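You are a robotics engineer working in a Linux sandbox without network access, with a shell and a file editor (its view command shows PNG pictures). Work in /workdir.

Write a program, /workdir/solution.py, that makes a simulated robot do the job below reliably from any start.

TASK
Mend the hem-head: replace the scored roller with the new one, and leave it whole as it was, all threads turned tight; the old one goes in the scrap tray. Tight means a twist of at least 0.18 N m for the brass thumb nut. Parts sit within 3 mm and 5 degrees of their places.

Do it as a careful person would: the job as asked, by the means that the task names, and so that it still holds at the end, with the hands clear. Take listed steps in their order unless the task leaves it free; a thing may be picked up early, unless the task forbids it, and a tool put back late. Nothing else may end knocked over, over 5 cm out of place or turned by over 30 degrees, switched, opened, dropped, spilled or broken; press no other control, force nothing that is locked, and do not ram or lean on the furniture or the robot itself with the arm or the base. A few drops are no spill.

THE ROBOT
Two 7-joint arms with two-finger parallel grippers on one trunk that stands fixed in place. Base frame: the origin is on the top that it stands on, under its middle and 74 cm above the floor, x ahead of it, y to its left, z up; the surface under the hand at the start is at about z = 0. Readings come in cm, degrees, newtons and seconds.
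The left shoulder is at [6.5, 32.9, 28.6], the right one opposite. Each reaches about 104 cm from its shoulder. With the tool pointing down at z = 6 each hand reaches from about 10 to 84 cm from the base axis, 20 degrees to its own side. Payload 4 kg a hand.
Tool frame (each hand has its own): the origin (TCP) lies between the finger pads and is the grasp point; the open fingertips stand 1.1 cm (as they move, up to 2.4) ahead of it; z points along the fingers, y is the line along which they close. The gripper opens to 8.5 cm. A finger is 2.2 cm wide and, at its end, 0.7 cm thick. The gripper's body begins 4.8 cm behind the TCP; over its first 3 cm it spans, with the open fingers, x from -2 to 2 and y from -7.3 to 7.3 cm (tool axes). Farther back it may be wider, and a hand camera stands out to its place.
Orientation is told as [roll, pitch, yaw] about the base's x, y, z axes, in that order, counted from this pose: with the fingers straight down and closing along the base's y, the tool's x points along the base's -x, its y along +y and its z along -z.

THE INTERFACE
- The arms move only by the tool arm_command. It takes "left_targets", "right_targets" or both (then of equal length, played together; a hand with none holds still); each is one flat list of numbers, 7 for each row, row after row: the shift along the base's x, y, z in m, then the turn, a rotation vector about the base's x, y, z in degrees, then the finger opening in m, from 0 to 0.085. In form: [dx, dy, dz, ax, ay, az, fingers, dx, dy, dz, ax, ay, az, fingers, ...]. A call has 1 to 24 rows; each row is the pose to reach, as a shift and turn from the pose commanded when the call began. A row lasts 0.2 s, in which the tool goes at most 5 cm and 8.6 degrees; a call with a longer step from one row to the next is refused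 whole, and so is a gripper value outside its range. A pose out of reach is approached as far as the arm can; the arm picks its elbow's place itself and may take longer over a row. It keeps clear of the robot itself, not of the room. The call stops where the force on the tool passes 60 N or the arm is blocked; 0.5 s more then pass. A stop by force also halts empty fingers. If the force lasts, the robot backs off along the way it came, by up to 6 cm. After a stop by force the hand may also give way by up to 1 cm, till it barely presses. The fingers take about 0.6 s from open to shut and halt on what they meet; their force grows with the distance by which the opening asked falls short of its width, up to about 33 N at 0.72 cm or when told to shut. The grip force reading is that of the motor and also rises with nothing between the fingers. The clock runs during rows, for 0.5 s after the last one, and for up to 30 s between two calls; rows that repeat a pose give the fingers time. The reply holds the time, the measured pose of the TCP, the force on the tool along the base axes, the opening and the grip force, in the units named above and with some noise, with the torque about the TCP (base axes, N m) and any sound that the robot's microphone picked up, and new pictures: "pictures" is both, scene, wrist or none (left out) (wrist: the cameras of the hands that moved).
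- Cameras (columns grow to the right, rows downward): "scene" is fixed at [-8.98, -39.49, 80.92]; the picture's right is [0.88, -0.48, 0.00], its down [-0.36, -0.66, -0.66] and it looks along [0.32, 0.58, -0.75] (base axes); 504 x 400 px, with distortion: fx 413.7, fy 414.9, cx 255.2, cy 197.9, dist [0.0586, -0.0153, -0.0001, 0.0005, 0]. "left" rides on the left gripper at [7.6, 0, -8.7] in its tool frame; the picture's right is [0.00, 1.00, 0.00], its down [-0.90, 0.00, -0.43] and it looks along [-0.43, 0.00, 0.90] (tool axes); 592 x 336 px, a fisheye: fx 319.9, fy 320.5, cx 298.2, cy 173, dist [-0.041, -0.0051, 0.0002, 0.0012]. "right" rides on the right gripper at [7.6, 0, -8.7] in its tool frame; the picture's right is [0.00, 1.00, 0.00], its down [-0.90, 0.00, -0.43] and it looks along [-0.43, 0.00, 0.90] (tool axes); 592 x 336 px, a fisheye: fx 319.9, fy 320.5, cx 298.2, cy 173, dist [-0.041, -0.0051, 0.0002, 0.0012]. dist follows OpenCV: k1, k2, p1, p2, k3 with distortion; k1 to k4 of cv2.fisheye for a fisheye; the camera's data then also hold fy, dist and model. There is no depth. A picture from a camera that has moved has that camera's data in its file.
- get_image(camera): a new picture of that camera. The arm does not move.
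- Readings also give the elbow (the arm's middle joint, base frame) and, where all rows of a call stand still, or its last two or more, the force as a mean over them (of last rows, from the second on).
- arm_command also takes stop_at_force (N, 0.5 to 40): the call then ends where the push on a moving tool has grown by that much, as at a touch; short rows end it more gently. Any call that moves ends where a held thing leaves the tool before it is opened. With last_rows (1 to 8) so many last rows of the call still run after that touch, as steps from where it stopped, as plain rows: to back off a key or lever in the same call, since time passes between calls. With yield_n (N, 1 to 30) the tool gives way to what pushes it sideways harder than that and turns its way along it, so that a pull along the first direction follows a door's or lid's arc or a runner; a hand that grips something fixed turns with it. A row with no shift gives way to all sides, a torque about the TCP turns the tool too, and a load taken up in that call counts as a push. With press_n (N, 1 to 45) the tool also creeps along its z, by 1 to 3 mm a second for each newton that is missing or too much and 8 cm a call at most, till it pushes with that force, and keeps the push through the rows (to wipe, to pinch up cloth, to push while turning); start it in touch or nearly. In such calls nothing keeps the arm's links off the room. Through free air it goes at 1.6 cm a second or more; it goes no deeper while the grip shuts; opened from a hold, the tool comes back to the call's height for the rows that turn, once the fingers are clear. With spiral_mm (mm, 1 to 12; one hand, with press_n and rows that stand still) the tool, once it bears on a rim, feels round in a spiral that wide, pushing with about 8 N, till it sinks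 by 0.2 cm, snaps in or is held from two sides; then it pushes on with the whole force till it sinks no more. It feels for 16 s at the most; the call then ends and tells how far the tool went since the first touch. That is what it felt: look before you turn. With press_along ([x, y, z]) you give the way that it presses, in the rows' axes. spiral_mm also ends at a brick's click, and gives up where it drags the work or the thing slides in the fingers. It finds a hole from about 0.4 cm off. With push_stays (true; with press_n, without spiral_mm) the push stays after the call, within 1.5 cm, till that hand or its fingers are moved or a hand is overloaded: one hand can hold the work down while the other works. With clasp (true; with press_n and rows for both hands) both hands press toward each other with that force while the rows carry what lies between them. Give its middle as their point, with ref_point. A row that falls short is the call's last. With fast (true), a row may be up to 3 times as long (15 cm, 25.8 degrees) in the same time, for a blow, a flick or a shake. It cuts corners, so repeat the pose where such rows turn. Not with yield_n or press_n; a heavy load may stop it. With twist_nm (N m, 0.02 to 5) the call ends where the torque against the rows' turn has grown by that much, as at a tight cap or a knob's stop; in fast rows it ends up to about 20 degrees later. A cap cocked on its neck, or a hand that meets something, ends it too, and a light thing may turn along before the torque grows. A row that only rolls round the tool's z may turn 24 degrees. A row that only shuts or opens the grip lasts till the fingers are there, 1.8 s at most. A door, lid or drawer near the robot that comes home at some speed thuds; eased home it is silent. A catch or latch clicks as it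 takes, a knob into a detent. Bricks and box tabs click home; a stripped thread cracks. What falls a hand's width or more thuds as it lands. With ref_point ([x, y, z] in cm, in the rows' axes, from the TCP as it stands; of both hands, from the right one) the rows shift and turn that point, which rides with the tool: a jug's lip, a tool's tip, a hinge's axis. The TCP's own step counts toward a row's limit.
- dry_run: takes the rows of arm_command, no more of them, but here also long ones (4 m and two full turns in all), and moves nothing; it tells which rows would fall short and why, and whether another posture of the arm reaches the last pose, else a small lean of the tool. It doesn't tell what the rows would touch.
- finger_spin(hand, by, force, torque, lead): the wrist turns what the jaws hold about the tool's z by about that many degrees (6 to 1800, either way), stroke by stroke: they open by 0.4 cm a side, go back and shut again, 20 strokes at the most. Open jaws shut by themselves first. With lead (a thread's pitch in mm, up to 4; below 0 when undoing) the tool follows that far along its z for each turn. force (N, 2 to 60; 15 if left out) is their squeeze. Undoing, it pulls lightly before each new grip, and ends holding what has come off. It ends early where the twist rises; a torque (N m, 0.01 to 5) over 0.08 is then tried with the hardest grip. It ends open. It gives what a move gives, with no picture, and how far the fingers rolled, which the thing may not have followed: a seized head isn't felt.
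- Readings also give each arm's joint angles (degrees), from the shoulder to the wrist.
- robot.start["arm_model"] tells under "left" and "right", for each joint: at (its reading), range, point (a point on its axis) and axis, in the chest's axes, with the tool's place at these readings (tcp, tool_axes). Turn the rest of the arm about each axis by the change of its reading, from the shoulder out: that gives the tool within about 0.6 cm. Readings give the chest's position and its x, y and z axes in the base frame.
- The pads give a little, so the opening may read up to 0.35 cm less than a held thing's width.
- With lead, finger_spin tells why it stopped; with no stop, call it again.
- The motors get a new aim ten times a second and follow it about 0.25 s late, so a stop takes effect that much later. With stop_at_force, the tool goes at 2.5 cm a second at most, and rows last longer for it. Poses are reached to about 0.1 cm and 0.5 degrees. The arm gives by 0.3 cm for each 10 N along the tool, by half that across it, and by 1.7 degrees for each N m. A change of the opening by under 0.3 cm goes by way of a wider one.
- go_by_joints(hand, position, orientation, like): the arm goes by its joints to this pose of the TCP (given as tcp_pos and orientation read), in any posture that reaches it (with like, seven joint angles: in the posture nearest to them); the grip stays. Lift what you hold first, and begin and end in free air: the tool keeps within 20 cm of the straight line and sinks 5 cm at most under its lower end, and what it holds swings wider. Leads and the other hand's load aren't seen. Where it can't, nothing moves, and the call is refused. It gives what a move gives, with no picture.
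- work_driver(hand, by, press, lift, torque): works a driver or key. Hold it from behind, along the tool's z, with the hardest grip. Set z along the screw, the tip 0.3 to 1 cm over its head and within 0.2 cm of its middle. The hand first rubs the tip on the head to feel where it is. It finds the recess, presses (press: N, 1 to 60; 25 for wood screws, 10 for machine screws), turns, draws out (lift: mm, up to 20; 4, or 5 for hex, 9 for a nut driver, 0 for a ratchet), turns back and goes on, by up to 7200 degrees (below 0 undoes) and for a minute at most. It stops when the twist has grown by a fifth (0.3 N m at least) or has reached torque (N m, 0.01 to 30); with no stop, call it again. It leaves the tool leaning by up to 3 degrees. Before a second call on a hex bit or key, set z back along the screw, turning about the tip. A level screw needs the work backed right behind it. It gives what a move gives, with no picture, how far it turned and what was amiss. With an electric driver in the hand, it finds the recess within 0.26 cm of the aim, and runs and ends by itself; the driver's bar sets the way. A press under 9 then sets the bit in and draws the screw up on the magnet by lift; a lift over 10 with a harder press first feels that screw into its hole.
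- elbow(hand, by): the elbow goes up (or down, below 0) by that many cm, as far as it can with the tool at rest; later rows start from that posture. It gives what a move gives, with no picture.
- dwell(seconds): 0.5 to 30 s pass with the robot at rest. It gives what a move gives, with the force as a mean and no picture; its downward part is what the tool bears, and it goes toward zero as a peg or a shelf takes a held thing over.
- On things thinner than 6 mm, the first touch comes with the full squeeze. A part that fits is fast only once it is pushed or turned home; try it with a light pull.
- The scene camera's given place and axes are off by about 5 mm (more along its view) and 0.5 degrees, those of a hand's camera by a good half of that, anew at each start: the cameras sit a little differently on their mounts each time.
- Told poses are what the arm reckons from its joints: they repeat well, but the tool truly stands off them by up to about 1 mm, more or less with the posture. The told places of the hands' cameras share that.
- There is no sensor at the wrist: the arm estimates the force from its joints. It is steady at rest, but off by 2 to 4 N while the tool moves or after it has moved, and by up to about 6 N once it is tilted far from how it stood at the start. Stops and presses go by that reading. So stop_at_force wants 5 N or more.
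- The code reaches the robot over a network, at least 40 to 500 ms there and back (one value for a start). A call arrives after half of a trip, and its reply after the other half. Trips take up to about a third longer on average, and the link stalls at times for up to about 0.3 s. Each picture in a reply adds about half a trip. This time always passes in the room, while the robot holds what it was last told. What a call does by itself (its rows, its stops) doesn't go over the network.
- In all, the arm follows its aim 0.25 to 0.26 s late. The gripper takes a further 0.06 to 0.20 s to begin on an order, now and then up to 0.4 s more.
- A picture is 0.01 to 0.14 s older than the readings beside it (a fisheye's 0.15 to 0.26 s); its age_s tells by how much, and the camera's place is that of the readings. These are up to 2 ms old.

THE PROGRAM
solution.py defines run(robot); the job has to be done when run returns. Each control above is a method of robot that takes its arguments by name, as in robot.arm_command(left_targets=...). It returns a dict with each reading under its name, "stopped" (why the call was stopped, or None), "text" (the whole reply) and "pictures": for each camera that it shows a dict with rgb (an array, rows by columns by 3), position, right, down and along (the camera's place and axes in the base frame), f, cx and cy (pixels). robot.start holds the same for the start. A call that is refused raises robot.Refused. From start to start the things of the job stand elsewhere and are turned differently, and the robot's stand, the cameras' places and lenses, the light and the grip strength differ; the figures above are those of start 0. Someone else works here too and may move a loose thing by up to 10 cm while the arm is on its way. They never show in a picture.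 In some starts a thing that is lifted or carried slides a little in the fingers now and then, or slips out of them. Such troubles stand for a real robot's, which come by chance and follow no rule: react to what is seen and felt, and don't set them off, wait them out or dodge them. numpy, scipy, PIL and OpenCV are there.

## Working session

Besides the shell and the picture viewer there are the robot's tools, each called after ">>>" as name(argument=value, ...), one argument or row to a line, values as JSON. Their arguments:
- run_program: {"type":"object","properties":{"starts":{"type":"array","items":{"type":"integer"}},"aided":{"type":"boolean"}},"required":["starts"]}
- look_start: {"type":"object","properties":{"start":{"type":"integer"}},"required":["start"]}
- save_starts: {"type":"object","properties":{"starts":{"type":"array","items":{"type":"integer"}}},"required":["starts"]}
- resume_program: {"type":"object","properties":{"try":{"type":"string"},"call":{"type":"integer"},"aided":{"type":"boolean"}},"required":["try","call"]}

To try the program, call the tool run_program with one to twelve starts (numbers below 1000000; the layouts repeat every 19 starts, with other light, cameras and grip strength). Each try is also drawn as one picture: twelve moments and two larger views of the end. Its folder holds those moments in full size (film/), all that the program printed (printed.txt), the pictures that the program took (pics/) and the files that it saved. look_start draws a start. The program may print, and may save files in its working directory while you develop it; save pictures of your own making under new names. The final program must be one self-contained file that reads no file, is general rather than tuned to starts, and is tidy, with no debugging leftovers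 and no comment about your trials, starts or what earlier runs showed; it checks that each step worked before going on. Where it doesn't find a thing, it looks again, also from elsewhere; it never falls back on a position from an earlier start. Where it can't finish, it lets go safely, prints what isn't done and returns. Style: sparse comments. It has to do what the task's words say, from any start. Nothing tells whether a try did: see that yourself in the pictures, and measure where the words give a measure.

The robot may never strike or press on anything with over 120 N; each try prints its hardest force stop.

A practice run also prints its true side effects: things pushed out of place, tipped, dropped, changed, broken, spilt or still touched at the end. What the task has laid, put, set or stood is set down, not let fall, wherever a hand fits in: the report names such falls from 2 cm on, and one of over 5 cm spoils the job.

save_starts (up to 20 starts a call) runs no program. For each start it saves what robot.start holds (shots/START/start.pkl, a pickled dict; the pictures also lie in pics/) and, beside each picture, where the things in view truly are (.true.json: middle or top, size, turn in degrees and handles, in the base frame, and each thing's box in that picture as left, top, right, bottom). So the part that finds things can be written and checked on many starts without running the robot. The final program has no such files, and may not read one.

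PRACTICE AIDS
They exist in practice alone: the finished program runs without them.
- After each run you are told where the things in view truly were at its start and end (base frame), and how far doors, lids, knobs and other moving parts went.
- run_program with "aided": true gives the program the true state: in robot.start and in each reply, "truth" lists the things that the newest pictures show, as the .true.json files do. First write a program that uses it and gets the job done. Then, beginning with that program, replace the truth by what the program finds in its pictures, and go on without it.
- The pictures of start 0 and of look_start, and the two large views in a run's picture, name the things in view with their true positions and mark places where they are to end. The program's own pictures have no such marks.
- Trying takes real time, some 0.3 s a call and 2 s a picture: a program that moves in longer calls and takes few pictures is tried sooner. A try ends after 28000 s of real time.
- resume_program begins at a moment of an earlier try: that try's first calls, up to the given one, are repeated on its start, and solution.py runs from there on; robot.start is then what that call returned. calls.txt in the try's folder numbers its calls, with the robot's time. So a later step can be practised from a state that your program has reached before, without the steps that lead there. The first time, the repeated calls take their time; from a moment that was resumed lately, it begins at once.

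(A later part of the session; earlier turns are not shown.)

```bash
cd /workdir && cat src/a_head.py src/b_parts.py src/d_bench.py
```

```text
"""Replace the scored roller of the hem-head. Lengths in cm, angles in degrees, base frame."""
from contextlib import suppress
from dataclasses import dataclass
from itertools import islice, product

import cv2
import numpy as np
from scipy import ndimage
from scipy.optimize import least_squares
from scipy.spatial.transform import Rotation

UP = np.array([0.0, 0.0, 1.0])
ORIGIN = np.zeros(3)

SHOULDER = np.array([6.0, -33.0, 28.6])
COLUMNS = np.array([(0.0, 0.0), (6.0, -33.0), (6.0, 33.0)])     # the trunk and the arms' bases
UPPER_ARM, FOREARM = 42.1, 31.4
EASY_JOINTS = (-15, -10, 0, 30, -85, 20, -160), (100, 90, 0, 140, 85, 105, 160)
WRIST_RISE = 31.0           # from the TCP up to the wrist joint
FOLDED = 25.2               # the wrist comes no nearer to the shoulder
STRETCHED = 72.0            # and gets no farther from it
EASY_YAW = -150.0           # the wrist turns freely by 80 degrees either way from here
STROKE = 110.0
STROKES = 30
YAWS = np.arange(-275, 0, 15)
TIPS = (-40, 73)            # how far the hand tips near the table, camera down and camera up
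BANK = 35.0                 # a part on edge falls flat from this angle
TIPPING = 70.0              # a round part falls onto its foot from this tilt
WIDE = 8.5
PLAY = 1.5                  # how much wider than a part the fingers open
PAD = 1.1                   # half the width of a finger
CROOKED = 8.0               # a part tilted by more than this is not level
HOVER = 6.0
DRAG = 4.0
HIGH = 33.0                 # above everything on the table
OUTLOOKS = ((28, 10, -10), (38, -26, -30), (32, -4, -90), (36, -12, -180), (25, 14, -180), (24, 22, -100))
REST, LEFT_REST = np.array([32.0, -10.0, HIGH]), np.array([21.0, 75.0, 38.0])
SLACK = np.array([0.4, 0.4, 0.6, 2, 2, 2])      # how far the hand may stand off the state that it holds
TRIES = 9

STUD_GAP = 7.2
STUD_TOP = 12.4
PLATE_TOP = 1.2
TRAY_FLOOR = 0.4
WASHER = (0, 0, 4.6)        # brass, fixed under the roller
PITCH = 0.125
THREAD = 0.72               # how far a nut travels on its thread
SNUG = 0.25                 # N m
TWISTS = (0.36, 0.3, 0.25)  # N m, the first that the grip can give

# Red-green and green-blue log ratios relative to the table's, and their spreads.
TABLE = (-0.02, 0.0, 0.11, 0.065)
BRASS = (0.16, 0.56, 0.24, 0.36)
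BRONZE = (0.25, 0.52, 0.24, 0.33)
BLUE = (-0.41, -0.61, 0.3, 0.33)
STEEL = (-0.03, -0.2, 0.15, 0.13)
RUST = (0.24, 0.13, 0.14, 0.16)
RED = (0.95, -0.08, 0.55, 0.3)
GREEN = (-0.105, -0.105, 0.035, 0.045)
GLARE = 258
OPPONENT = np.array([[1 / 3, 1, 0], [1 / 3, -1, 1], [1 / 3, 0, -1]], np.float32)


class Setback(Exception):
    """A step went wrong and may be tried again."""


# ---------------------------------------------------------------- geometry

def turn(*vector):
    return Rotation.from_rotvec(vector, degrees=True).as_matrix()


def wrap(angle, period=360):
    return (angle + period / 2) % period - period / 2


def length(v):
    return np.linalg.norm(v, axis=-1)


def first(pair):
    return pair[0]


def at_height(place, z):
    return np.array([place[0], place[1], z], float)


@dataclass
class Pose:
    place: np.ndarray
    axes: np.ndarray

    def __call__(self, points):
        return np.asarray(points) @ self.axes.T + self.place

    def __mul__(self, other):
        return Pose(self(other.place), self.axes @ other.axes)

    def inverse(self):
        return Pose(-self.place @ self.axes, self.axes.T)

    def nudged(self, step):
        return self * Pose(np.asarray(step[:3], float), turn(*step[3:]))

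    @property
    def yaw(self):
        return np.degrees(np.arctan2(self.axes[1, 0], self.axes[0, 0]))

    @property
    def tilt(self):
        return np.degrees(np.arccos(np.clip(self.axes[2, 2], -1, 1)))


def level(place, yaw=0.0):
    return Pose(np.array(place, float), turn(0, 0, yaw))


def hand_pose(state):
    """A state is x, y, z, lean about x and y, yaw. The hand's z is up, its y the closing line, its camera at -x."""
    return Pose(np.array(state[:3], float), turn(state[3], state[4], 0) @ turn(0, 0, state[5]))


def hand_state(pose):
    swing = Rotation.align_vectors([pose.axes[:, 2]], [UP])[0]
    yaw = Pose(pose.place, swing.as_matrix().T @ pose.axes).yaw
    return np.r_[pose.place, swing.as_rotvec(degrees=True)[:2], EASY_YAW + wrap(yaw - EASY_YAW)]


def wrist_offset(state):
    return hand_pose(state)(WRIST_RISE * UP) - SHOULDER


def posture(pose, shoulder=SHOULDER):
    """The joint angles for this pose of the hand, with the elbow straight up."""
    wrist = pose(WRIST_RISE * UP) - shoulder
    bend = np.arccos(np.clip((wrist @ wrist - UPPER_ARM ** 2 - FOREARM ** 2) / (2 * UPPER_ARM * FOREARM), -1, 1))
    lift = np.arctan2(length(wrist[:2]), wrist[2]) - np.angle(UPPER_ARM + FOREARM * np.exp(1j * bend))
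    pan, lift, bend = np.degrees([np.arctan2(wrist[1], wrist[0]), lift, bend])
    rest = (turn(0, 0, pan) @ turn(0, lift + bend, 0)).T @ pose.axes * [1, -1, -1]
    return np.r_[pan, lift, 0, bend, Rotation.from_matrix(rest).as_euler("ZYZ", degrees=True) * [-1, 1, -1]]


def strain(start, goal):
    """By how many degrees the joints leave their easy ranges on this way."""
    states = np.linspace(start, goal, 5)
    joints = np.unwrap([posture(hand_pose(state)) for state in states], period=360, axis=0)[1:]
    joints[:, 0] -= 0.4 * length(states[1:, 3:5])       # the elbow swings out as the hand leans
    return np.abs(joints - np.clip(joints, *EASY_JOINTS)).sum()


def reaching(place, yaw, tip=0.0, point=ORIGIN, bank=0.0):
    """The state with this point of the hand at this place, leaning where the arm's reach calls for it."""
    out = at_height(place - SHOULDER, 0)
    axis = np.cross(UP, out / length(out))
    for lean in sorted(range(-60, 41), key=abs):
        state = np.r_[ORIGIN, (turn(0, 0, yaw) @ (bank, tip, 0) + lean * axis)[:2], yaw]
        state[:3] = place - hand_pose(state)(point)
        if FOLDED <= length(wrist_offset(state)) <= STRETCHED - 2:
            break
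    return state


def backed(state, by):
    return np.r_[hand_pose(state)(by * UP), state[3:]]


def raised(state, by):
    return state + [0, 0, by, 0, 0, 0]


def fingertip(opening):
    """How far the fingertips stand ahead of the TCP."""
    return np.interp(opening, [0.5, 3.0, 4.3, 5.6, 7.0, 8.5], [2.43, 2.36, 2.22, 1.98, 1.63, 1.1])


def gripper_solids(opening):
    """Corner points of the fingers and their links, in the hand's frame."""
    y, z = opening / 2, -fingertip(opening)
    finger = [(y, z), (y + 0.8, z), (y + 1.7, z + 1), (y + 2.2, z + 4), (y, z + 4)]
    links = [(y, z + 4), (y + 3.2, z + 4.2), (y + 3.4, z + 6), (6.5, 8), (0, 8), (0, 4.8)]
    return [np.array([(x, side * a, b) for a, b in outline for x in (-half, 0, half)])
            for outline, half in ((finger, 1.15), (links, 2.0)) for side in (-1, 1)]


def hand_points(opening):
    camera = [(x, y, 6.5) for x in (-9.8, -7.6, -5.4) for y in (-2.2, 0, 2.2)]
    back = [(x, y, z) for x, z in ((5.5, 9), (5.2, 12)) for y in (-3, 0, 3)]
    wrist = [(x, y, 15) for x in (-8.5, -3) for y in (-4.5, 0, 4.5)]
    forearm = [(x, y, z) for x, y in ((-5, 0), (5, 0), (0, -5), (0, 5)) for z in range(16, 37, 5)]
    return np.concatenate([*gripper_solids(opening), camera, back, wrist, forearm])


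def righting(slant):
    """The tip of the hand that brings a part held at this slant nearest to upright, and the tilt that remains."""
    tip = np.clip(-slant, *TIPS)
    return tip, abs(slant + tip)


# ---------------------------------------------------------------- parts
# An edge model has a row per sample: point, tangent and the normals of the two faces that meet there.

def ring(radius, z, face_a, face_b, count=48, x=0.0):
    """A circular edge; the faces' normals are given as (outward, upward)."""
    angle = np.linspace(0, 2 * np.pi, count, endpoint=False)
    out = np.column_stack([np.cos(angle), np.sin(angle), np.zeros(count)])
    faces = [a * out + b * UP for a, b in (face_a, face_b)]
    return np.stack([radius * out + [x, 0, z], np.cross(UP, out), *faces], axis=1)


def bore(radius, low, high, x=0.0):
    return [ring(radius, low, (0, -1), (0, -1), 24, x), ring(radius, high, (0, 1), (0, 1), 24, x)]


def turned(*profile):
    """The edges of a round body whose outer wall runs upward through these (radius, height) corners."""
    faces = [(0, -1), *(np.diff(profile, axis=0)[:, ::-1] * [1, -1]), (0, 1)]
    return [ring(*corner, below, above) for corner, below, above in zip(profile, faces, faces[1:])]


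def drum(radius, low, high, chamfer):
    return turned((radius - chamfer, low), (radius, low + chamfer), (radius, high - chamfer), (radius - chamfer, high))


def box(*size):
    half, unit = np.array(size) / 2, np.eye(3)
    return [np.array([[(s * unit[i] + a * unit[j] + b * unit[k] + UP) * half, unit[i], a * unit[j], b * unit[k]]
                      for s in np.linspace(-0.85, 0.85, count)])
            for i, j, k, count in ((0, 1, 2, 24), (1, 2, 0, 12), (2, 0, 1, 3)) for a in (-1, 1) for b in (-1, 1)]


@dataclass(eq=False)
class Part:
    """A part's frame has its origin in the middle of its foot."""
    name: str
    size: tuple
    colour: tuple
    edges: np.ndarray
    grip: float = 0.0       # height of the fingertips over the foot when it is held
    seat: float = 0.0       # height of the foot in the assembled head
    station: float = 0.0    # distance from the shaft toward the second stud
    rests: tuple = (0, 90)  # the tilts at which it can lie on a flat surface
    home: Pose = None       # where it belongs, as the camera sees it
    pose: Pose = None       # where it was last seen

    def __post_init__(self):
        self.edges = np.concatenate(self.edges)
        self.length, self.width, self.height = self.size
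        self.middle = self.height / 2 * UP
        self.round = self.length == self.width
        self.sided = 180 in self.rests
        self.threaded = self.colour == BRASS

    @property
    def on_head(self):
        return bool(self.pose and self.home) and self.on_stud(self.pose)

    @property
    def on_edge(self):
        return not self.round and bool(abs(self.pose.axes[2, 1]) > 0.7)

    @property
    def span(self):
        """Its width between the fingers."""
        return self.height if self.on_edge else self.width

    def on_stud(self, pose):
        centred = length((pose.place - self.home.place)[:2]) < 0.5
        return centred and pose.tilt < CROOKED and self.seat - 0.5 < pose.place[2] < STUD_TOP

    def seen_at(self, pose):
        """Notes a new pose, taking the ends not to have changed places."""
        swapped = bool(self.pose) and abs(wrap(pose.yaw - self.pose.yaw)) > 90
        self.pose = pose * level(ORIGIN, 180 * swapped)

    def lowest(self, pose):
        return pose(self.edges[:, 0])[:, 2].min()

    def about(self, middle, axes):
        return Pose(middle - axes @ self.middle, axes)

    def slant(self, grasp):
        """How far it is turned from upright about the closing line, counted the way that is easier to undo."""
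        angle = np.degrees(np.arctan2(*grasp.axes[[0, 2], 2 - self.on_edge]))
        return wrap(angle + np.mean(TIPS), 360 if self.sided else 180) - np.mean(TIPS)

    def levelling(self, grasp):
        """The bank and the tip of the hand with which it is set down."""
        return -BANK * self.on_edge, righting(self.slant(grasp))[0]

    def attitudes(self, tilts):
        """A coarse set of the ways in which it may lie at these tilts."""
        yaws = range(0, 360, 45 if self.round else 90)
        return [turn(*tilt * turn(0, 0, yaw)[0]) for tilt in tilts for yaw in (yaws if tilt % 180 else [0])]

    def grasps(self):
        """Pairs of a cost and a state in which the pads lie on either side of the part."""
        pads = (PAD - fingertip(self.width)) * UP
        depth = self.lowest(self.pose) + (self.width - 1.1 if self.on_edge else self.grip)
        along = self.pose.axes[:, 2 if self.round else 0]
        yaws = YAWS + wrap(np.degrees(np.arctan2(along[1], along[0])) - YAWS[0], 15)
        for yaw, tip, shift in product(yaws, range(TIPS[0], 41, 10), [0] if self.round else [0, -3.5, 3.5]):
            place = self.pose(self.middle + (shift, 0, 0))
            axes = hand_pose(reaching(place, yaw, tip, pads)).axes
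            state = reaching(at_height(place, max(depth + PAD * np.abs(axes[2]).sum(), place[2])), yaw, tip, pads)
            grasp = hand_pose(state).inverse() * self.pose
            skew = length(grasp.axes[1, [2] if self.round else [0, 2 - self.on_edge]])
            left = righting(self.slant(grasp))[1]
            regrasps = int(grasp.tilt > CROOKED or shift != 0) + (left > TIPPING)
            swapped = not self.round and abs(grasp.yaw) > 90
            yield 25 * skew + 6 * regrasps + left / 15 + 3 * swapped + abs(tip) / 40, state


def make_parts():
    roller = drum(2.81, 0, 2, 0.145) + bore(0.65, 0.14, 1.86)
    spacer = drum(1.3, 0, 1.2, 0.05) + bore(0.645, 0.09, 1.11)
    bevel = turned((2.46, 0), (2.52, 0.06), (2.52, 0.88), (1.62, 1.8)) + bore(0.66, 0.16, 1.64)
    bridge = box(10.4, 3.0, 1.2) + bore(0.47, 0, 1.2, STUD_GAP / 2) + bore(0.47, 0, 1.2, -STUD_GAP / 2)
    nut = turned((0.94, 0), (1.425, 0.78), (1.5, 0.855), (1.5, 1.725), (1.425, 1.8)) + bore(0.45, 0.02, 1.78)
    return (Part("scrap tray", (13, 11, 2.8), RED, box(13, 11, 2.8)),
            Part("scored roller", (5.6, 5.6, 2.0), RUST, roller, 0.9, 4.9),
            Part("new roller", (5.6, 5.6, 2.0), STEEL, roller, 0.9, 4.9),
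            Part("spacer", (2.6, 2.6, 1.2), BRONZE, spacer, 0.22, 6.9),
            Part("bevelled roller", (5.0, 5.0, 1.8), STEEL, bevel, 0.15, 8.1, 0, (0, 90, 180)),
            Part("bridge", (10.4, 3.0, 1.2), BLUE, bridge, 0.22, 10.0, STUD_GAP / 2),
            Part("shaft nut", (3.0, 3.0, 1.8), BRASS, nut, 0.35, 11.2, 0, (0, 46, 90, 180)),
            Part("post nut", (3.0, 3.0, 1.8), BRASS, nut, 0.35, 11.2, STUD_GAP, (0, 46, 90, 180)))


# ---------------------------------------------------------------- the bench

class Bench:
    """What is known of the table: its colour, its bare areas, the head and the loose parts."""
    LOW, HIGH, CELL = np.array([-8.0, -50.0]), np.array([66.0, 64.0]), 0.5
    # In the head's frame, whose x runs from the shaft to the post: from, to, half width, top.
    HEAD = ((-6.5, 31.5, 6.5, PLATE_TOP), (-2.5, 18, 2.2, 4.6), (10.5, 18, 2.0, 9.5),
            (17, 28, 4.5, 11.0), (27.5, 31, 5.5, 12.5))

    def __init__(self, parts):
        self.parts, self.tray = parts, parts[0]
        self.cells = plane(self.LOW, self.HIGH, self.CELL, 0)
        self.bare = np.zeros(self.cells.shape[:2], bool)
        self.walls = np.pad(self.bare[1:, 1:], ((0, 1), (1, 0)), constant_values=True)
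        self.leaflet = np.zeros(self.bare.shape)
        self.table_tint = np.zeros(2)
        self.head = None

    def lookup(self, grid, points):
        index = np.round((np.asarray(points)[..., :2] - self.LOW) / self.CELL).astype(int)
        index = np.clip(index, 0, np.array(grid.shape) - 1)
< truncated lines 352-357 >
        """The signed distance from these cells and from the walls."""
        return self.distance(mask | self.walls) - self.distance(~(mask | self.walls))

    def learn_tint(self, views):
        points = plane((12, -40), (40, 5), 1, 0)
        tints = np.concatenate([view.tint(points)[view.shows(points)] for view in views])
        self.table_tint = np.median(tints, axis=0)
        for _ in range(3):
            self.table_tint = np.median(tints[is_colour(tints - self.table_tint, TABLE)], axis=0)

    def has_colour(self, tint, colour):
        return is_colour(tint - self.table_tint, colour) & ~is_colour(tint - self.table_tint, GREEN)

    def mask(self, view, colour):
        coloured = self.has_colour(np.log(view.image) @ OPPONENT[:, 1:], colour)
        return ndimage.binary_fill_holes(coloured | (view.image[..., 1] > GLARE))

    def share(self, views, points, colour):
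        """For each point, the share of the views showing it in which it has this colour, and whether any does."""
        hits = shown = 0
        for view in views:
            seen = view.shows(points)
            hits = hits + (seen & self.has_colour(view.tint(points), colour))
            shown = shown + seen
        return hits / np.maximum(shown, 1), shown > 0

    def near_parts(self):
        return np.any([footprint(part, part.pose, self.cells, 2) for part in self.parts if part.pose], axis=0)

    def observe(self, views, near=0, span=np.inf):
        share, seen = self.share(views, self.cells, TABLE)
        seen &= (length((self.cells - near)[..., :2]) < span) & ~(self.bare & self.near_parts())
        self.bare[seen] = share[seen] > 0.3
        self.bare = ndimage.median_filter(self.bare, 3)

    def covered(self, views):
        """The large areas beyond the head that are unseen or not bare in some of these views."""
        covered = (self.share(views, self.cells, TABLE)[0] < 0.9) & (self.cells[..., 0] > self.head.place[0] + 7.5)
        if self.tray.pose:
            covered &= ~footprint(self.tray, self.tray.pose, self.cells, 2)
        covered = ndimage.binary_fill_holes(covered)
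        return covered & (self.distance(self.distance(~covered) > 4.5) < 9)

    def map_leaflet(self, views):
        """What covers the table from all sides counts as a board that leans away from the robot."""
        always = np.all([self.distance(self.covered([view])) < 6 for view in views], axis=0)
        covered = self.covered(views) & always.any(axis=0)
        depth = self.CELL * ndimage.maximum_filter1d(np.cumsum(covered, axis=0), 21, axis=1)
        self.leaflet = np.minimum(2.9 * depth, 27) * covered

    def fixed_heights(self):
        local = self.head.inverse()(self.cells)
        heights = np.zeros(self.bare.shape)
        for start, end, half, top in self.HEAD:
            heights[(local[..., 0] > start) & (local[..., 0] < end) & (np.abs(local[..., 1]) < half)] = top
        return heights

    def floor(self, place):
        """The height of the surface on which a loose part would lie here."""
        if self.tray.pose and footprint(self.tray, self.tray.pose, place, -1):
            return TRAY_FLOOR
        return self.lookup(self.fixed_heights(), place)

    def stands(self, part):
        """Whether a part stands upright on the table, the plate or the tray's floor."""
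        floor = self.floor(part.pose.place)
        return part.pose.tilt < 1 and floor <= PLATE_TOP and abs(part.pose.place[2] - floor) < 0.05

    def heights(self, without=None):
        """A map of how high things reach."""
        heights = self.fixed_heights()
        unknown = ~self.bare & ~self.near_parts() & (self.distance(heights > 0) > 1)
        layers = [heights, 3.0 * unknown, self.leaflet]
        for part in self.parts:
            if part.pose and part is not without:
                covered = footprint(part, part.pose, self.cells)
                if part is self.tray:
                    covered &= ~footprint(part, part.pose, self.cells, -0.7)
                layers.append(covered * part.pose(part.edges[:, 0])[:, 2].max())
        posts = [(self.head((x, 0, 0)), 1.0, STUD_TOP) for x in (0, STUD_GAP)] + [(ORIGIN, 5.5, 14)]
        layers += [top * (length((self.cells - place)[..., :2]) < radius) for place, radius, top in posts]
        return np.max(layers, axis=0)

    def clearances(self, states, opening, without=None):
        """For each state, how far the fingertips and the rest of the hand stay sideways from anything as high."""
        heights, hand = self.heights(without), hand_points(opening)
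        points = np.array([hand_pose(state)(hand) for state in states])
        tiers = np.array([0.05, PLATE_TOP + 0.05, 2.2, 3.2, 4.7, 6, 7.5, 9, 11.1, 13.2, 16, 20])
        tier = np.maximum(np.searchsorted(tiers, points[..., 2]) - 1, 0)
        gaps = np.zeros(tier.shape)
        for k in np.unique(tier):
            gaps[tier == k] = self.lookup(self.margin(heights > tiers[k]), points[tier == k])
        return gaps[:, hand[:, 2] < 5].min(axis=1), gaps[:, hand[:, 2] >= 5].min(axis=1)

    def ranked(self, start, options, part):
        """Those states of (cost, state) pairs that have room for the hand, the roomiest and easiest first."""
        costs, states = map(np.array, zip(*options))
        fingers, body = self.clearances(states, part.span + PLAY, part)
        room = np.interp(np.minimum(fingers, body), [-3, -0.5, 0.5, 1, 2.5], [-14, -8, -1, 1, 2.5])
        twisted = np.interp(np.abs(states[:, 5] - EASY_YAW), [0, 80, 100, 130], [0, 0.55, 2, 2.3])
        strained = np.array([strain(start, state) for state in states]) / 12
        order = np.argsort(costs + twisted + strained - room - 30 * np.minimum(body, 0))
        return [states[k] for k in order if body[k] > -2]

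    def way_out(self, part):
        """The direction that leads a part farthest from the things round it."""
        room = self.margin(self.heights(part) > part.lowest(part.pose) + 0.5)
        ways = np.array([turn(0, 0, yaw)[0] for yaw in range(0, 360, 15)])
        gaps = self.lookup(room, part.pose(part.edges[:, 0]) + DRAG * ways[:, None])
        return ways[np.argmax(gaps.min(axis=1) + gaps.mean(axis=1) / 2)]

    def route(self, start, goal, points, without=None):
        """States from start to goal that keep the given points of the hand just above whatever is below them."""
        heights = ndimage.maximum_filter(self.heights(without), 7)
        count = int(max(length((goal - start)[:2]) / 3, length((goal - start)[3:]) / 8)) + 2
        states = np.linspace(start, goal, count)
        ceilings = []
        for state in states:
            state[0] -= max(hand_pose(state)(points)[:, 0].max() - self.HIGH[0] + 3, 0)
            offsets = hand_pose(state)(points) - state[2] * UP
            wrist = wrist_offset(state) - state[2] * UP
            low, high = np.sqrt(np.maximum(np.square([FOLDED, STRETCHED]) - length(wrist[:2]) ** 2, 0)) - wrist[2]
            clear = np.max(np.maximum(self.lookup(heights, offsets), 2.4) + 1.5 - offsets[:, 2])
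            state[2] = max(min(start[2], goal[2]), clear, low * (length(wrist[:2]) < FOLDED))
            ceilings.append(high)
        ramp = 3.0 * np.abs(np.subtract.outer(np.arange(count), np.arange(count)))
        states[:, 2] = np.minimum(np.max(ndimage.maximum_filter1d(states[:, 2], 3) - ramp, axis=1), ceilings)
        return [*states, goal]

    def room_for(self, part):
        """A map of how much room is to spare round a part that is laid down."""
        heights = self.heights(part)
        reach = length((self.cells - SHOULDER)[..., :2])
        return np.min([self.distance(~self.bare | (heights > 0)) - part.length / 2 - 3,
                       self.distance(heights > 5) - 10, reach - 25, 62 - reach,
                       self.cells[..., 0] - 12, 52 - self.cells[..., 0], self.cells[..., 1] + 40], axis=0)

    def free_spots(self, part, tipped):
        """Pairs of a cost and a place to lay a part down: the handiest one, or roomy ones for a tipped hand."""
        room = self.room_for(part)
        if room.max() < -2.5:
            raise Setback(f"there is no room to lay the {part.name} down")
        if tipped:
            room, cells = room[::6, ::6], self.cells[::6, ::6]
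            return [(-min(room[i, j], 6) / 3, cells[i, j]) for i, j in np.argwhere(room >= min(room.max() - 1, 1))]
        cost = length(self.cells - self.head.place) - 5 * np.minimum(room, 1.5) - 1000 * np.minimum(room, 0)
        return [(0, self.cells[np.unravel_index(cost.argmin(), cost.shape)])]

    def find_head(self, views, bridge, model):
        """The bridge under two brass nuts; the shaft is at the end away from the red spring."""
        points = plane(self.LOW, self.HIGH, 0.25, bridge.seat + bridge.height)
        found = []
        for _, guess in patches(*self.share(views, points, BLUE), points, bridge, 4):
            for shift in np.arange(-3, 3.1, 0.25):
                for yaw in np.r_[-10:11:5, 170:191:5]:
                    head = level(at_height(guess((shift, 0, 0)), 0), guess.yaw + yaw) * level((-STUD_GAP / 2, 0, 0))
                    nuts = [self.share(views, head(ring(1.1, 13, (0, 1), (0, 1), x=x)[:, 0]), BRASS)[0].mean()
                            for x in (0, STUD_GAP)]
                    spring = self.share(views, head(plane((13, -1), (17, 1), 0.25, 8)), RED)[0].mean()
                    if min(nuts) > 0.3 and spring > 0.1:
                        found.append((sum(nuts) + spring, head))
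        if not found:
            return None
        return fit(views, model, max(found, key=first)[1], (1, 1, 0, 0, 0, 10))[1]

    def find(self, views, part, near=None):
        """The best match of a loose part, lying flat, as (support, pose)."""
        low, high = (self.LOW, self.HIGH) if near is None else (near - 16, near + 16)
        points = plane(low, high, 0.2, part.height * 0.8)
        others = [p for p in self.parts if p.pose and p not in (part, self.tray) and not p.on_head]
        found = [(0.0, None)]
        unmoved = [(1, level(part.pose.place, part.pose.yaw))] if part.pose and near is not None else []
        for score, guess in unmoved + patches(*self.share(views, points, part.colour), points, part, 6):
            if part is not self.tray and any(length((p.pose.place - guess.place)[:2]) < 1.5 for p in others):
                continue
            guess.place[2] = 0 if part is self.tray else self.floor(guess.place)
            if guess.place[2] <= PLATE_TOP and self.lookup(self.leaflet, guess.place) < 15:
                quality, pose = fit(views, part.edges, guess, (1, 1, 0, 0, 0, 0 if part.round else 10), (9, 6, 4, 2, 2))
                found.append((quality * min(1, score / 0.4), pose))
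        return max(found, key=first)

    def tell_apart(self, part, width):
        """If what was taken for this part has the width of another loose one nearby, notes that it lies here."""
        place = part.pose(part.middle)
        others = [(length(p.pose.place - place), p) for p in self.parts
                  if p.pose and p.round and not p.on_head and abs(p.width - width) < 0.25]
        distance, other = min(others, key=first, default=(np.inf, None))
        if distance < 12:
            other.pose = level(at_height(place, self.floor(place)))

    def vacant(self, part, place):
        """Whether this place is in reach and no other known thing is there."""
        others = [p for p in self.parts[1:] if p.pose and p is not part]
        if any(p.on_head and footprint(p, p.pose, place) and 0 < place[2] - p.seat < p.height for p in others):
            return False
        apart = length([*(p.pose(p.middle) for p in others), self.head(WASHER)] - place).min() > 1.2
        reachable = place[0] > 0 and length(COLUMNS - place[:2]).min() > 6.5 and length((place - SHOULDER)[:2]) < 78
        return (apart or not part.round) and reachable and self.lookup(self.leaflet, place) < 15

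    def blobs(self, views, part, low, high, top):
        """Level poses in the middle of the likeliest patches of the part's colour, at any height up to `top`."""
        heights = ndimage.maximum_filter(self.heights(part), 9)
        found, seen = [], []
        for z in np.arange(1, top, 1.0):
            points = plane(low, high, 0.25, z)
            found += patches(*self.share(views, points, part.colour), points, part, 8)
        for _, guess in sorted(found, key=first, reverse=True):
            if guess.place[2] < self.lookup(heights, guess.place) + 4:
                if all(length((guess.place - place) / [1, 1, 3]) > 1.5 for place in seen):
                    seen.append(guess.place)
                    if self.vacant(part, guess.place):
                        yield guess

    def guesses(self, views, part, near, span, hint):
        """Rough poses of a fallen part, each with its freedom and with how much it is favoured."""
        if hint:
            yield hint, (0.3, 0.3, 0.3, 5, 5, 5), 1.0
        for z in np.arange(part.seat, STUD_TOP, 1.0):
            yield level(at_height(part.home.place, z), part.home.yaw), (0.1, 0.1, 0.5, 0, 0, 0), 1.2
        for blob in islice(self.blobs(views, part, near - span, near + span, STUD_TOP + 2), 3):
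            for axes in part.attitudes(part.rests):
                pose = part.about(blob.place, blob.axes @ axes)
                pose.place[2] += min(self.floor(blob.place), PLATE_TOP) - part.lowest(pose)
                yield pose, (1, 1, 0, 0, 0, 20), 1.15
            for axes in part.attitudes((0, 30, 70, 110, 150, 180) if part.sided else (0, 30, 70)):
                yield part.about(blob.place, blob.axes @ axes), (1, 1, 1, 20, 20, 20), 1.0

    def find_fallen(self, views, part, near, span, hint=None):
        """The best match of a part that may lie any way up and on anything, as (quality, pose)."""
        for view, other in product(views, self.parts[1:]):
            if other is not part and other.pose and not other.on_head:
                view.hide(other.pose(other.edges[:, 0]))
        masks = [self.mask(view, part.colour) for view in views]
        props = ndimage.maximum_filter(self.heights(part), int(part.length / self.CELL) + 5)
        found = [(0.0, 0.0, part.home)]
        for guess, freedom, favour in self.guesses(views, part, near, span, hint):
            pose = fit(views, part.edges, guess, freedom, (9, 6, 4, 2, 2))[1]
            if self.vacant(part, pose(part.middle)) and part.lowest(pose) > -0.4:
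                afloat = favour == 1 and self.lookup(props, pose(part.middle)) <= max(part.lowest(pose) - 0.5, 0)
                edges = np.array([support([view], part.edges, pose) for view in views]) * (0.7 if afloat else 1)
                areas = np.array([view.overlap(mask, pose(part.edges[:, 0])) for view, mask in zip(views, masks)])
                quality = lenient_mean(edges * np.minimum(2 * areas, 1))
                found.append((favour * lenient_mean(edges * areas ** 2), quality, pose))
        return max(found, key=first)[1:]
```

```bash
cd /workdir && cat src/f_job.py
```

```text
# ---------------------------------------------------------------- the job

class Job:
    def __init__(self, robot):
        self.arm = Arm(robot)
        self.parts = make_parts()
        self.tray, self.scored, self.new, self.spacer, self.bevel, self.bridge, *self.nuts = self.parts
        self.bench = Bench(self.parts)
        self.mount = np.zeros(6)
        self.lost = self.inspected = None
        self.misses = []                # states of the hand that have just failed
        self.held = self.grasp = None   # the part in the fingers and its pose in the hand's frame

    # looking

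    def look(self):
        picture = self.arm.picture()
        return View(picture, self.mount, [self.arm.pose(solid) for solid in gripper_solids(self.arm.width)])

    def look_past(self):
        """A view of the bench, without what the hand holds."""
        view = self.look()
        if self.held:
            view.hide((self.arm.pose * self.grasp)(self.held.edges[:, 0]))
        return view

    def look_round(self, stands):
        """Views from these places and yaws, or from as near to them as the arm gets."""
        views = []
        for place, yaw in stands:
            inward = at_height(REST - place, 0)
            for shift in (0, 4, 8):
                with suppress(Setback):
                    self.go_over(reaching(place + shift * inward / max(length(inward), 1), yaw))
                    views.append(self.look_past())
                    break
        return views

    def survey(self):
        bench = self.bench
        model = np.concatenate([part.edges + np.outer([1, 0, 0, 0], [part.station, 0, part.seat])
                                for part in (self.bridge, *self.nuts)])
        views = []
        for x, y, yaw in OUTLOOKS:
            above = raised(self.arm.state, max(HIGH - self.arm.state[2], 0))
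            self.arm.follow([above, reaching(np.array([x, y, HIGH]), yaw)], WIDE)
            views.append(self.look())
            if len(views) >= 5:
                bench.learn_tint(views)
                bench.head = next(filter(None, (bench.find_head([v], self.bridge, model) for v in views[::-1])), None)
                if bench.head:
                    break
        else:
            raise Setback("the hem-head was not found")

        close = []
        for z, yaw in ((22, -180), (17, -235), (17, -185), (17, -82), (17, -135)):
            self.arm.follow([reaching(bench.head((STUD_GAP / 2, 0, z)), yaw)])
            if not close:
                self.arm.ease_elbow()
            close.append(self.look())
        quality, head, mount = calibrate(close, model, bench.head)
        if quality < 0.4:
            raise Setback("the hem-head was not seen clearly")
        bench.head, self.mount = head, mount
        for view in views:
            view.camera = view.told.nudged(mount)
        for part in self.parts[1:]:
            part.pose = part.home = head * level((part.station, 0, part.seat))
        self.new.pose, self.new.home = None, self.scored.home
        bench.observe(views)
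        self.spot(self.tray, views)
        bench.map_leaflet(views)
        self.spot(self.new, views)
        for part in (self.tray, self.new):
            if not part.pose:
                self.search(part)

    def spot(self, part, views, near=None):
        quality, pose = self.bench.find(views, part, near)
        if quality > 0.4:
            part.seen_at(pose)
        return quality > 0.4

    def inspect(self, part, place):
        """Looks for a thing from three sides of this place, then closer. Returns whether it was found."""
        bench, pose = self.bench, None
        for z, span, needed in ((20, 18, 0.35), (12, 4, 0.45)):
            z = max(z, bench.lookup(ndimage.maximum_filter(bench.heights(part), 29), place) + 4)
            yaws = sorted((-75, -160, -245), reverse=bool(self.arm.state[5] > -160))
            views = self.look_round([(at_height(place, z), yaw) for yaw in yaws])
            if len(views) < 2:
                return False
            if part is self.tray:
                return self.spot(part, views, place)
            quality, pose = bench.find_fallen(views, part, place, span, pose)
            place = pose(part.middle)
            if quality < needed:
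                return False
        part.seen_at(pose)
        self.inspected = part
        return True

    def search(self, part):
        """Looks round the place where a thing was last seen, then over the whole table."""
        bench, self.lost = self.bench, part
        self.arm.untangle()
        if not (part.pose and self.inspect(part, part.pose(part.middle))):
            views = self.look_round([(np.array([x, y, HIGH]), yaw) for x, y, yaw in OUTLOOKS]) or [self.look_past()]
            quality, flat = max((bench.find([view], part) for view in views), key=first)
            guesses = [flat] if quality > 0.5 and (part is self.tray or bench.vacant(part, flat.place)) else []
            guesses += islice(bench.blobs(views, part, bench.LOW, bench.HIGH, 4), 4)
            if not any(self.inspect(part, guess.place) for guess in guesses):
                raise Setback(f"the {part.name} was not found")
        self.lost = None

    def confirm(self, part):
        """Refines the pose of a part. Returns whether it lies as it is thought to."""
        sway = 3 * (abs(wrap(part.pose.tilt, 180)) > CROOKED)
        freedom = (0.3, 0.3, 0, sway, sway, sway if part.round else 2)
        quality, pose = fit([self.look()], part.edges, part.pose, freedom)
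        if quality < (0.35 if part is self.inspected else 0.5):
            return False
        part.pose = pose
        return True

    def regard(self):
        """Measures how the held part sits in the fingers. Returns whether it sits level."""
        view, part, expected = self.look(), self.held, self.arm.pose * self.grasp
        if self.arm.width < part.width - 0.5:
            raise Setback(f"the {part.name} left the fingers")
        freedom = (0.3, 0.1, 0.2, 0.3, 5, 0 if part.round else 0.5)
        quality, pose = fit([view], part.edges, expected, freedom, axes=self.arm.pose.axes)
        if quality < 0.6:
            for x, z, pitch in product((-0.6, 0, 0.6), (0, -0.5), (-30, -15, 0, 15, 30)):
                guess = expected.nudged((x, 0, z, 0, pitch, 0))
                other = fit([view], part.edges, guess, freedom, (10, 6, 4, 2, 2), self.arm.pose.axes)
                quality, pose = max((quality, pose), other, key=first)
        if quality > 0.4:
            self.grasp = self.arm.pose.inverse() * pose
        return quality > 0.4 and self.grasp.tilt < CROOKED

    # moving

    def outline(self, opening=None):
        """Points of the hand and of what it holds."""
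        load = [self.grasp(self.held.edges[::3, 0])] if self.held else []
        return np.concatenate([hand_points(max(self.arm.width, opening or 0)), *load])

    def route(self, goal, opening=None):
        return self.bench.route(self.arm.state, goal, self.outline(opening), self.held)

    def travel(self, goal, opening=None):
        self.arm.follow(self.route(goal, opening), opening)
        self.arm.ease_elbow()

    def go_over(self, state):
        """Goes to this state, or as near to it as the things round it allow."""
        opening = None if self.held else WIDE
        goal = self.route(state, opening)[-2]
        goal[2] = max(goal[2], state[2])
        if not self.arm.reaches(self.route(goal, opening)):
            raise Setback("a pose is out of reach")
        self.travel(goal, opening)

    def choose(self, options, part):
        options = [(cost + 4 * sum(length((state - miss) / SLACK) < 11 for miss in self.misses), state)
                   for cost, state in options]
        for state in self.bench.ranked(self.arm.state, options, part)[:60]:
            if self.arm.reaches(self.route(state)):
                return state
        self.go_over(reaching(at_height(REST, 2 * HOVER), EASY_YAW))
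        raise Setback(f"the place for the {part.name} is out of reach")

    def miss(self, lost, state, why):
        """Ends a step that failed at this state of the hand; `lost` has to be looked for again."""
        self.lost = lost
        self.misses.append(state)
        raise Setback(why)

    def head_yaw(self, part):
        """The hand's yaw for work on the head, with the camera clear of the post."""
        return EASY_YAW if part.round else EASY_YAW + wrap(part.home.yaw - EASY_YAW, 180)

    def grasp_state(self, part):
        if part.on_head:
            return reaching(part.pose((part.grip + fingertip(part.width)) * UP), self.head_yaw(part))
        return self.choose(part.grasps(), part)

    def holding_at(self, place, yaw):
        """The state that has the held part stand level with its foot at this place."""
        return hand_state(level(place, yaw) * self.grasp.inverse())

    def setting_down(self, spot, yaw):
        """The state that has the held part touch down at this spot, as upright as the hand can get it."""
        middle, (bank, tip) = self.held.middle, self.held.levelling(self.grasp)
        state = reaching(spot + middle, yaw, tip, self.grasp(middle), bank)
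        return raised(state, spot[2] - hand_pose(state)(self.outline())[:, 2].min())

    def hover(self, part):
        """Looks at a loose part from above, and from all round if it has moved."""
        expected = part.pose.place
        self.travel(backed(self.grasp_state(part), HOVER), min(part.width + 2 * PLAY, WIDE))
        view = self.look()
        if self.spot(part, [view], expected) and length(part.pose.place - expected) < 1:
            self.bench.observe([view], part.pose.place, 9)
        else:
            self.misses.clear()
            self.search(part)

    def lower(self, z, beyond=0.6):
        """Lowers the hand until it is stopped, expected at this height. Returns how far above it that was."""
        arm = self.arm
        for _ in range(4):
            before = arm.state[2]
            if not (before > z + 0.8 and arm.feel(z + 0.5, 0.4)) and not arm.feel(z - beyond, 0.15):
                break
            if arm.state[2] < z + 0.2 or arm.state[2] > before - 0.15:
                break
        return arm.pose.place[2] - z

    def seize(self, part):
        """Closes the fingers on a part, wherever it is."""
        if part is not self.inspected and self.bench.stands(part):
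            self.hover(part)
        if len(self.misses) % 2 and part.lowest(part.pose) < PLATE_TOP + 0.3:
            self.drag(part)
        state = self.grasp_state(part)
        self.travel(backed(state, part.height + 1 + part.width / 2 * (part.pose.tilt > CROOKED)), part.span + PLAY)
        if self.arm.approach(state, 0.45, 8) and self.arm.approach(state, 0.2, 8):
            self.miss(None, state, f"the fingers do not get round the {part.name}")
        untouched = part.pose is part.home
        if not (self.confirm(part) or part is self.inspected and self.misses):
            self.miss(part, state, f"the {part.name} is not where it should be")
        if untouched:
            part.home.place, part.home.axes = part.pose.place, part.pose.axes
        self.arm.grip(0)
        self.inspected = None
        if abs(self.arm.width - part.span) > 0.25:
            self.bench.tell_apart(part, self.arm.width)
            self.miss(part, state, f"the fingers did not close on the {part.name}")
        self.misses.clear()

    def drag(self, part):
        """Draws a part that lies badly out into the open, with the tips of the shut fingers."""
        arm, middle = self.arm, part.pose(part.middle)
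        top = at_height(middle, 2 * middle[2] - part.lowest(part.pose) + fingertip(0))
        self.travel(raised(self.choose([(0, reaching(top, yaw)) for yaw in YAWS], part), 1))
        arm.grip(0)
        if arm.feel(middle[2] + fingertip(0), 0.2):
            goal = arm.state + np.r_[DRAG * self.bench.way_out(part), 0, 0, 0]
            arm.play(between(arm.state, goal, 0.3), press_n=6)
        arm.follow([raised(arm.state, 3)])
        self.search(part)

    def take(self, part):
        if self.held is part:
            return
        self.seize(part)
        if part.threaded and part.on_head:
            self.unscrew(part)
        seen = self.arm.pose.inverse() * part.pose
        axes = turn(0, part.slant(seen), 0) @ turn(90 * part.on_edge, 0, 0)
        self.held, self.grasp = part, part.about(seen(part.middle) * [1, 0, 1], axes)
        if part.on_head:
            self.lift_off()
            if part.threaded:
                self.arm.roll(EASY_YAW, 0, self.arm.state)

    def lift_off(self):
        free = STUD_TOP + 0.5 - self.grasp.place[2]
        if self.arm.feel(free, 0.45, 10) and self.arm.feel(free, 0.2, 14):
            raise Setback(f"the {self.held.name} does not come off")

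    def release(self, z):
        """Lets go of the part, which rests at this height, and sees how it lies."""
        part, pose = self.held, self.arm.pose * self.grasp
        tumbles = pose.tilt > 25
        part.pose = pose if tumbles else level(at_height(pose(part.middle), z), pose.yaw)
        self.held, self.lost = None, part if tumbles else None
        self.misses.clear()
        self.arm.grip(self.arm.width + PLAY)
        self.arm.follow([backed(self.arm.state, part.width + 1 if tumbles else part.height + 1)])
        if tumbles or not self.confirm(part):
            self.search(part)

    # threads

    def stroke(self, nut, way, **options):
        """Takes a new grip on a nut and turns it, counterclockwise for way 1. Returns whether it was stopped."""
        arm, rise = self.arm, way * PITCH * STROKE / 360
        arm.roll(EASY_YAW - way * STROKE / 2, nut.width + 0.9, self.grasp_state(nut))
        nut.pose = nut.home * level(np.clip(nut.pose.place[2] + rise - nut.seat, 0, THREAD) * UP)
        return arm.roll(EASY_YAW + way * STROKE / 2, 0, self.grasp_state(nut), **options)

    def unscrew(self, nut):
        for _ in range(STROKES):
            self.stroke(nut, 1)
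            if nut.pose.place[2] > nut.seat + THREAD - 0.01 and self.arm.tug():
                return
        raise Setback(f"the {nut.name} does not come off its thread")

    def start_thread(self, nut):
        for _ in range(6):
            self.stroke(nut, -1, press_n=4, twist_nm=0.3)
            if not self.arm.tug():
                return
            nut.pose = nut.home * level(THREAD * UP)
        raise Setback(f"the {nut.name} does not catch its thread")

    def twist(self, nut, torque):
        self.arm.roll(EASY_YAW, nut.width + PLAY, self.grasp_state(nut))
        return self.arm.twist(torque)

    def seated(self, nut):
        view = self.look()
        guesses = [nut.home * level(z * UP) for z in np.linspace(0, THREAD, 4)]
        nut.pose = max((fit([view], nut.edges, guess, (0.03, 0.03, 0.3, 0, 0, 0)) for guess in guesses), key=first)[1]
        return nut.pose.place[2] < nut.seat + 0.2

    def fasten(self, nut):
        self.seize(nut)
        self.start_thread(nut)
        for _ in range(STROKES):
            snug = self.stroke(nut, -1, twist_nm=SNUG) and self.twist(nut, SNUG)
            if snug and any(self.twist(nut, torque) for torque in TWISTS) and self.seated(nut):
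                return self.arm.follow([raised(self.arm.state, nut.height + 1)])
        raise Setback(f"the {nut.name} does not get tight")

    # steps

    def lay_aside(self, part):
        bench = self.bench
        self.take(part)
        lean = np.hypot(*part.levelling(self.grasp))
        for _ in range(5):
            spots = bench.free_spots(part, self.grasp.tilt > 15)
            options = [(cost, self.setting_down(spot, yaw)) for cost, spot in spots for yaw in YAWS]
            state = self.choose([(cost + abs(length(s[3:5]) - lean) / 10, s) for cost, s in options], part)
            spot = at_height((hand_pose(state) * self.grasp)(part.middle), 0)
            self.travel(raised(state, HOVER))
            bench.observe([self.look_past()], spot, part.length / 2 + 3)
            if bench.lookup(bench.room_for(part), spot) > -1.2:
                break
        if self.grasp.tilt < CROOKED:
            self.regard()
        state = self.setting_down(spot, state[5])
        self.travel(raised(state, 3))
        if abs(self.lower(state[2], 1.8)) > 1.4:
            self.miss(None, state, f"the {part.name} did not come to stand on the table")
        self.release(0)

    def take_level(self, part):
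        """Takes a part, setting it down and taking it anew until it is upright and centred in the fingers."""
        for _ in range(5):
            self.take(part)
            if self.grasp.tilt < CROOKED and abs(self.grasp.place[0]) < 1.5:
                return
            self.lay_aside(part)
        raise Setback(f"the {part.name} could not be turned upright")

    def in_tray(self, part):
        inside = footprint(self.tray, self.tray.pose, part.pose(part.middle), -1.5)
        return part is not self.held and inside and part.lowest(part.pose) < 1

    def scrap(self, part):
        if self.in_tray(part):
            return
        self.take_level(part)
        tray = self.tray
        for _ in range(5):
            expected = tray.pose.place
            state = self.choose([(0, self.setting_down(tray.pose(TRAY_FLOOR * UP), yaw)) for yaw in YAWS], part)
            self.travel(raised(state, HOVER + 2))
            if not self.spot(tray, [self.look_past()], expected):
                self.search(tray)
            elif length(tray.pose.place - expected) < 0.6:
                break
        self.travel(raised(state, 4))
        if self.lower(state[2], 1.2) > 1.4:
            raise Setback(f"the {part.name} did not reach the floor of the tray")
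        self.release(TRAY_FLOOR)
        if not self.in_tray(part):
            raise Setback(f"the {part.name} did not stay in the tray")

    def review(self, part):
        """Sees that the scrapped part still lies in the tray, and puts it back if not."""
        if part is not self.held:
            self.hover(part)
            if not self.spot(self.tray, [self.look()], self.tray.pose.place):
                self.search(self.tray)
        self.scrap(part)

    def slide_on(self, seat, yaw):
        """Lowers the held part over its stud, feeling round where it sticks. Returns whether it reached its seat."""
        self.arm.follow([self.holding_at(at_height(seat, STUD_TOP + 0.6), yaw)])
        down = self.holding_at(seat, yaw)[2]
        gap = self.lower(down)
        for _ in range(2):
            if gap > 0.25:
                self.arm.play([self.arm.state] * 2, press_n=6, spiral_mm=3)
                gap = self.lower(down)
        return gap < 0.25

    def refit(self, part):
        self.take_level(part)
        seat, yaw = part.home(part.threaded * THREAD * UP), self.head_yaw(part)
        self.travel(self.holding_at(at_height(seat, STUD_TOP + 1.5), yaw))
        if not (self.regard() and self.slide_on(seat, yaw)):
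            self.lift_off()
            self.lay_aside(part)
            raise Setback(f"the {part.name} did not go onto its seat")
        self.grasp = self.arm.pose.inverse() * level(seat, yaw)
        self.release(seat[2])
        if not part.on_head or part.pose.place[2] > seat[2] + 0.4:
            raise Setback(f"the {part.name} did not stay on its seat")

    def secure(self, nut):
        if nut is self.held or not nut.on_head:
            self.refit(nut)
        self.fasten(nut)

    def recover(self):
        arm = self.arm
        if self.held and arm.width < self.held.span - 0.5:
            self.lost, self.held = self.held, None
            self.lost.pose = level(at_height(arm.pose.place, 0), arm.pose.yaw)
        if not self.held:
            arm.grip(min(arm.width + PLAY, WIDE) if arm.opening < arm.width or arm.width < 1 else arm.opening)
        arm.untangle()
        if self.lost:
            self.search(self.lost)

    def attempt(self, step, *arguments):
        for count in range(1, TRIES + 1):
            try:
                if count > 1:
                    self.recover()
                return step(*arguments)
            except Setback as setback:
                if count == TRIES:
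                    raise
                print(f"Trying again: {setback}.")

    def plan(self):
        """The steps of the job: what each is called, its method and that method's arguments."""
        kept = [self.spacer, self.bevel, self.bridge]
        return [("find the parts", self.survey),
                *((f"take off the {part.name}", self.lay_aside, part) for part in [*kept, *self.nuts][::-1]),
                ("scrap the scored roller", self.scrap, self.scored),
                *((f"fit the {part.name}", self.refit, part) for part in (self.new, *kept)),
                *((f"screw on the {nut.name}", self.secure, nut) for nut in self.nuts),
                ("check the scrap tray", self.review, self.scored)]

    def retire(self):
        """Sets down what is still in the fingers and moves the hand clear."""
        self.lost = None
        if self.held:
            with suppress(Setback):
                self.lay_aside(self.held)
        if self.held:
            self.arm.feel(0, 0.4)
            self.held = None
            self.arm.grip(min(self.arm.width + PLAY, WIDE))
        if self.bench.head:
            self.travel(reaching(REST, EASY_YAW), WIDE)


def run(robot):
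    job = Job(robot)
    stow_left_hand(robot)
    steps = job.plan()
    try:
        while steps:
            job.attempt(*steps[0][1:])
            steps.pop(0)
    except Setback as setback:
        print(f"Stopped: {setback}. Not done: {', '.join(map(first, steps))}.")
    try:
        job.attempt(job.retire)
    except Setback as setback:
        print(f"The hand is not clear: {setback}.")
```

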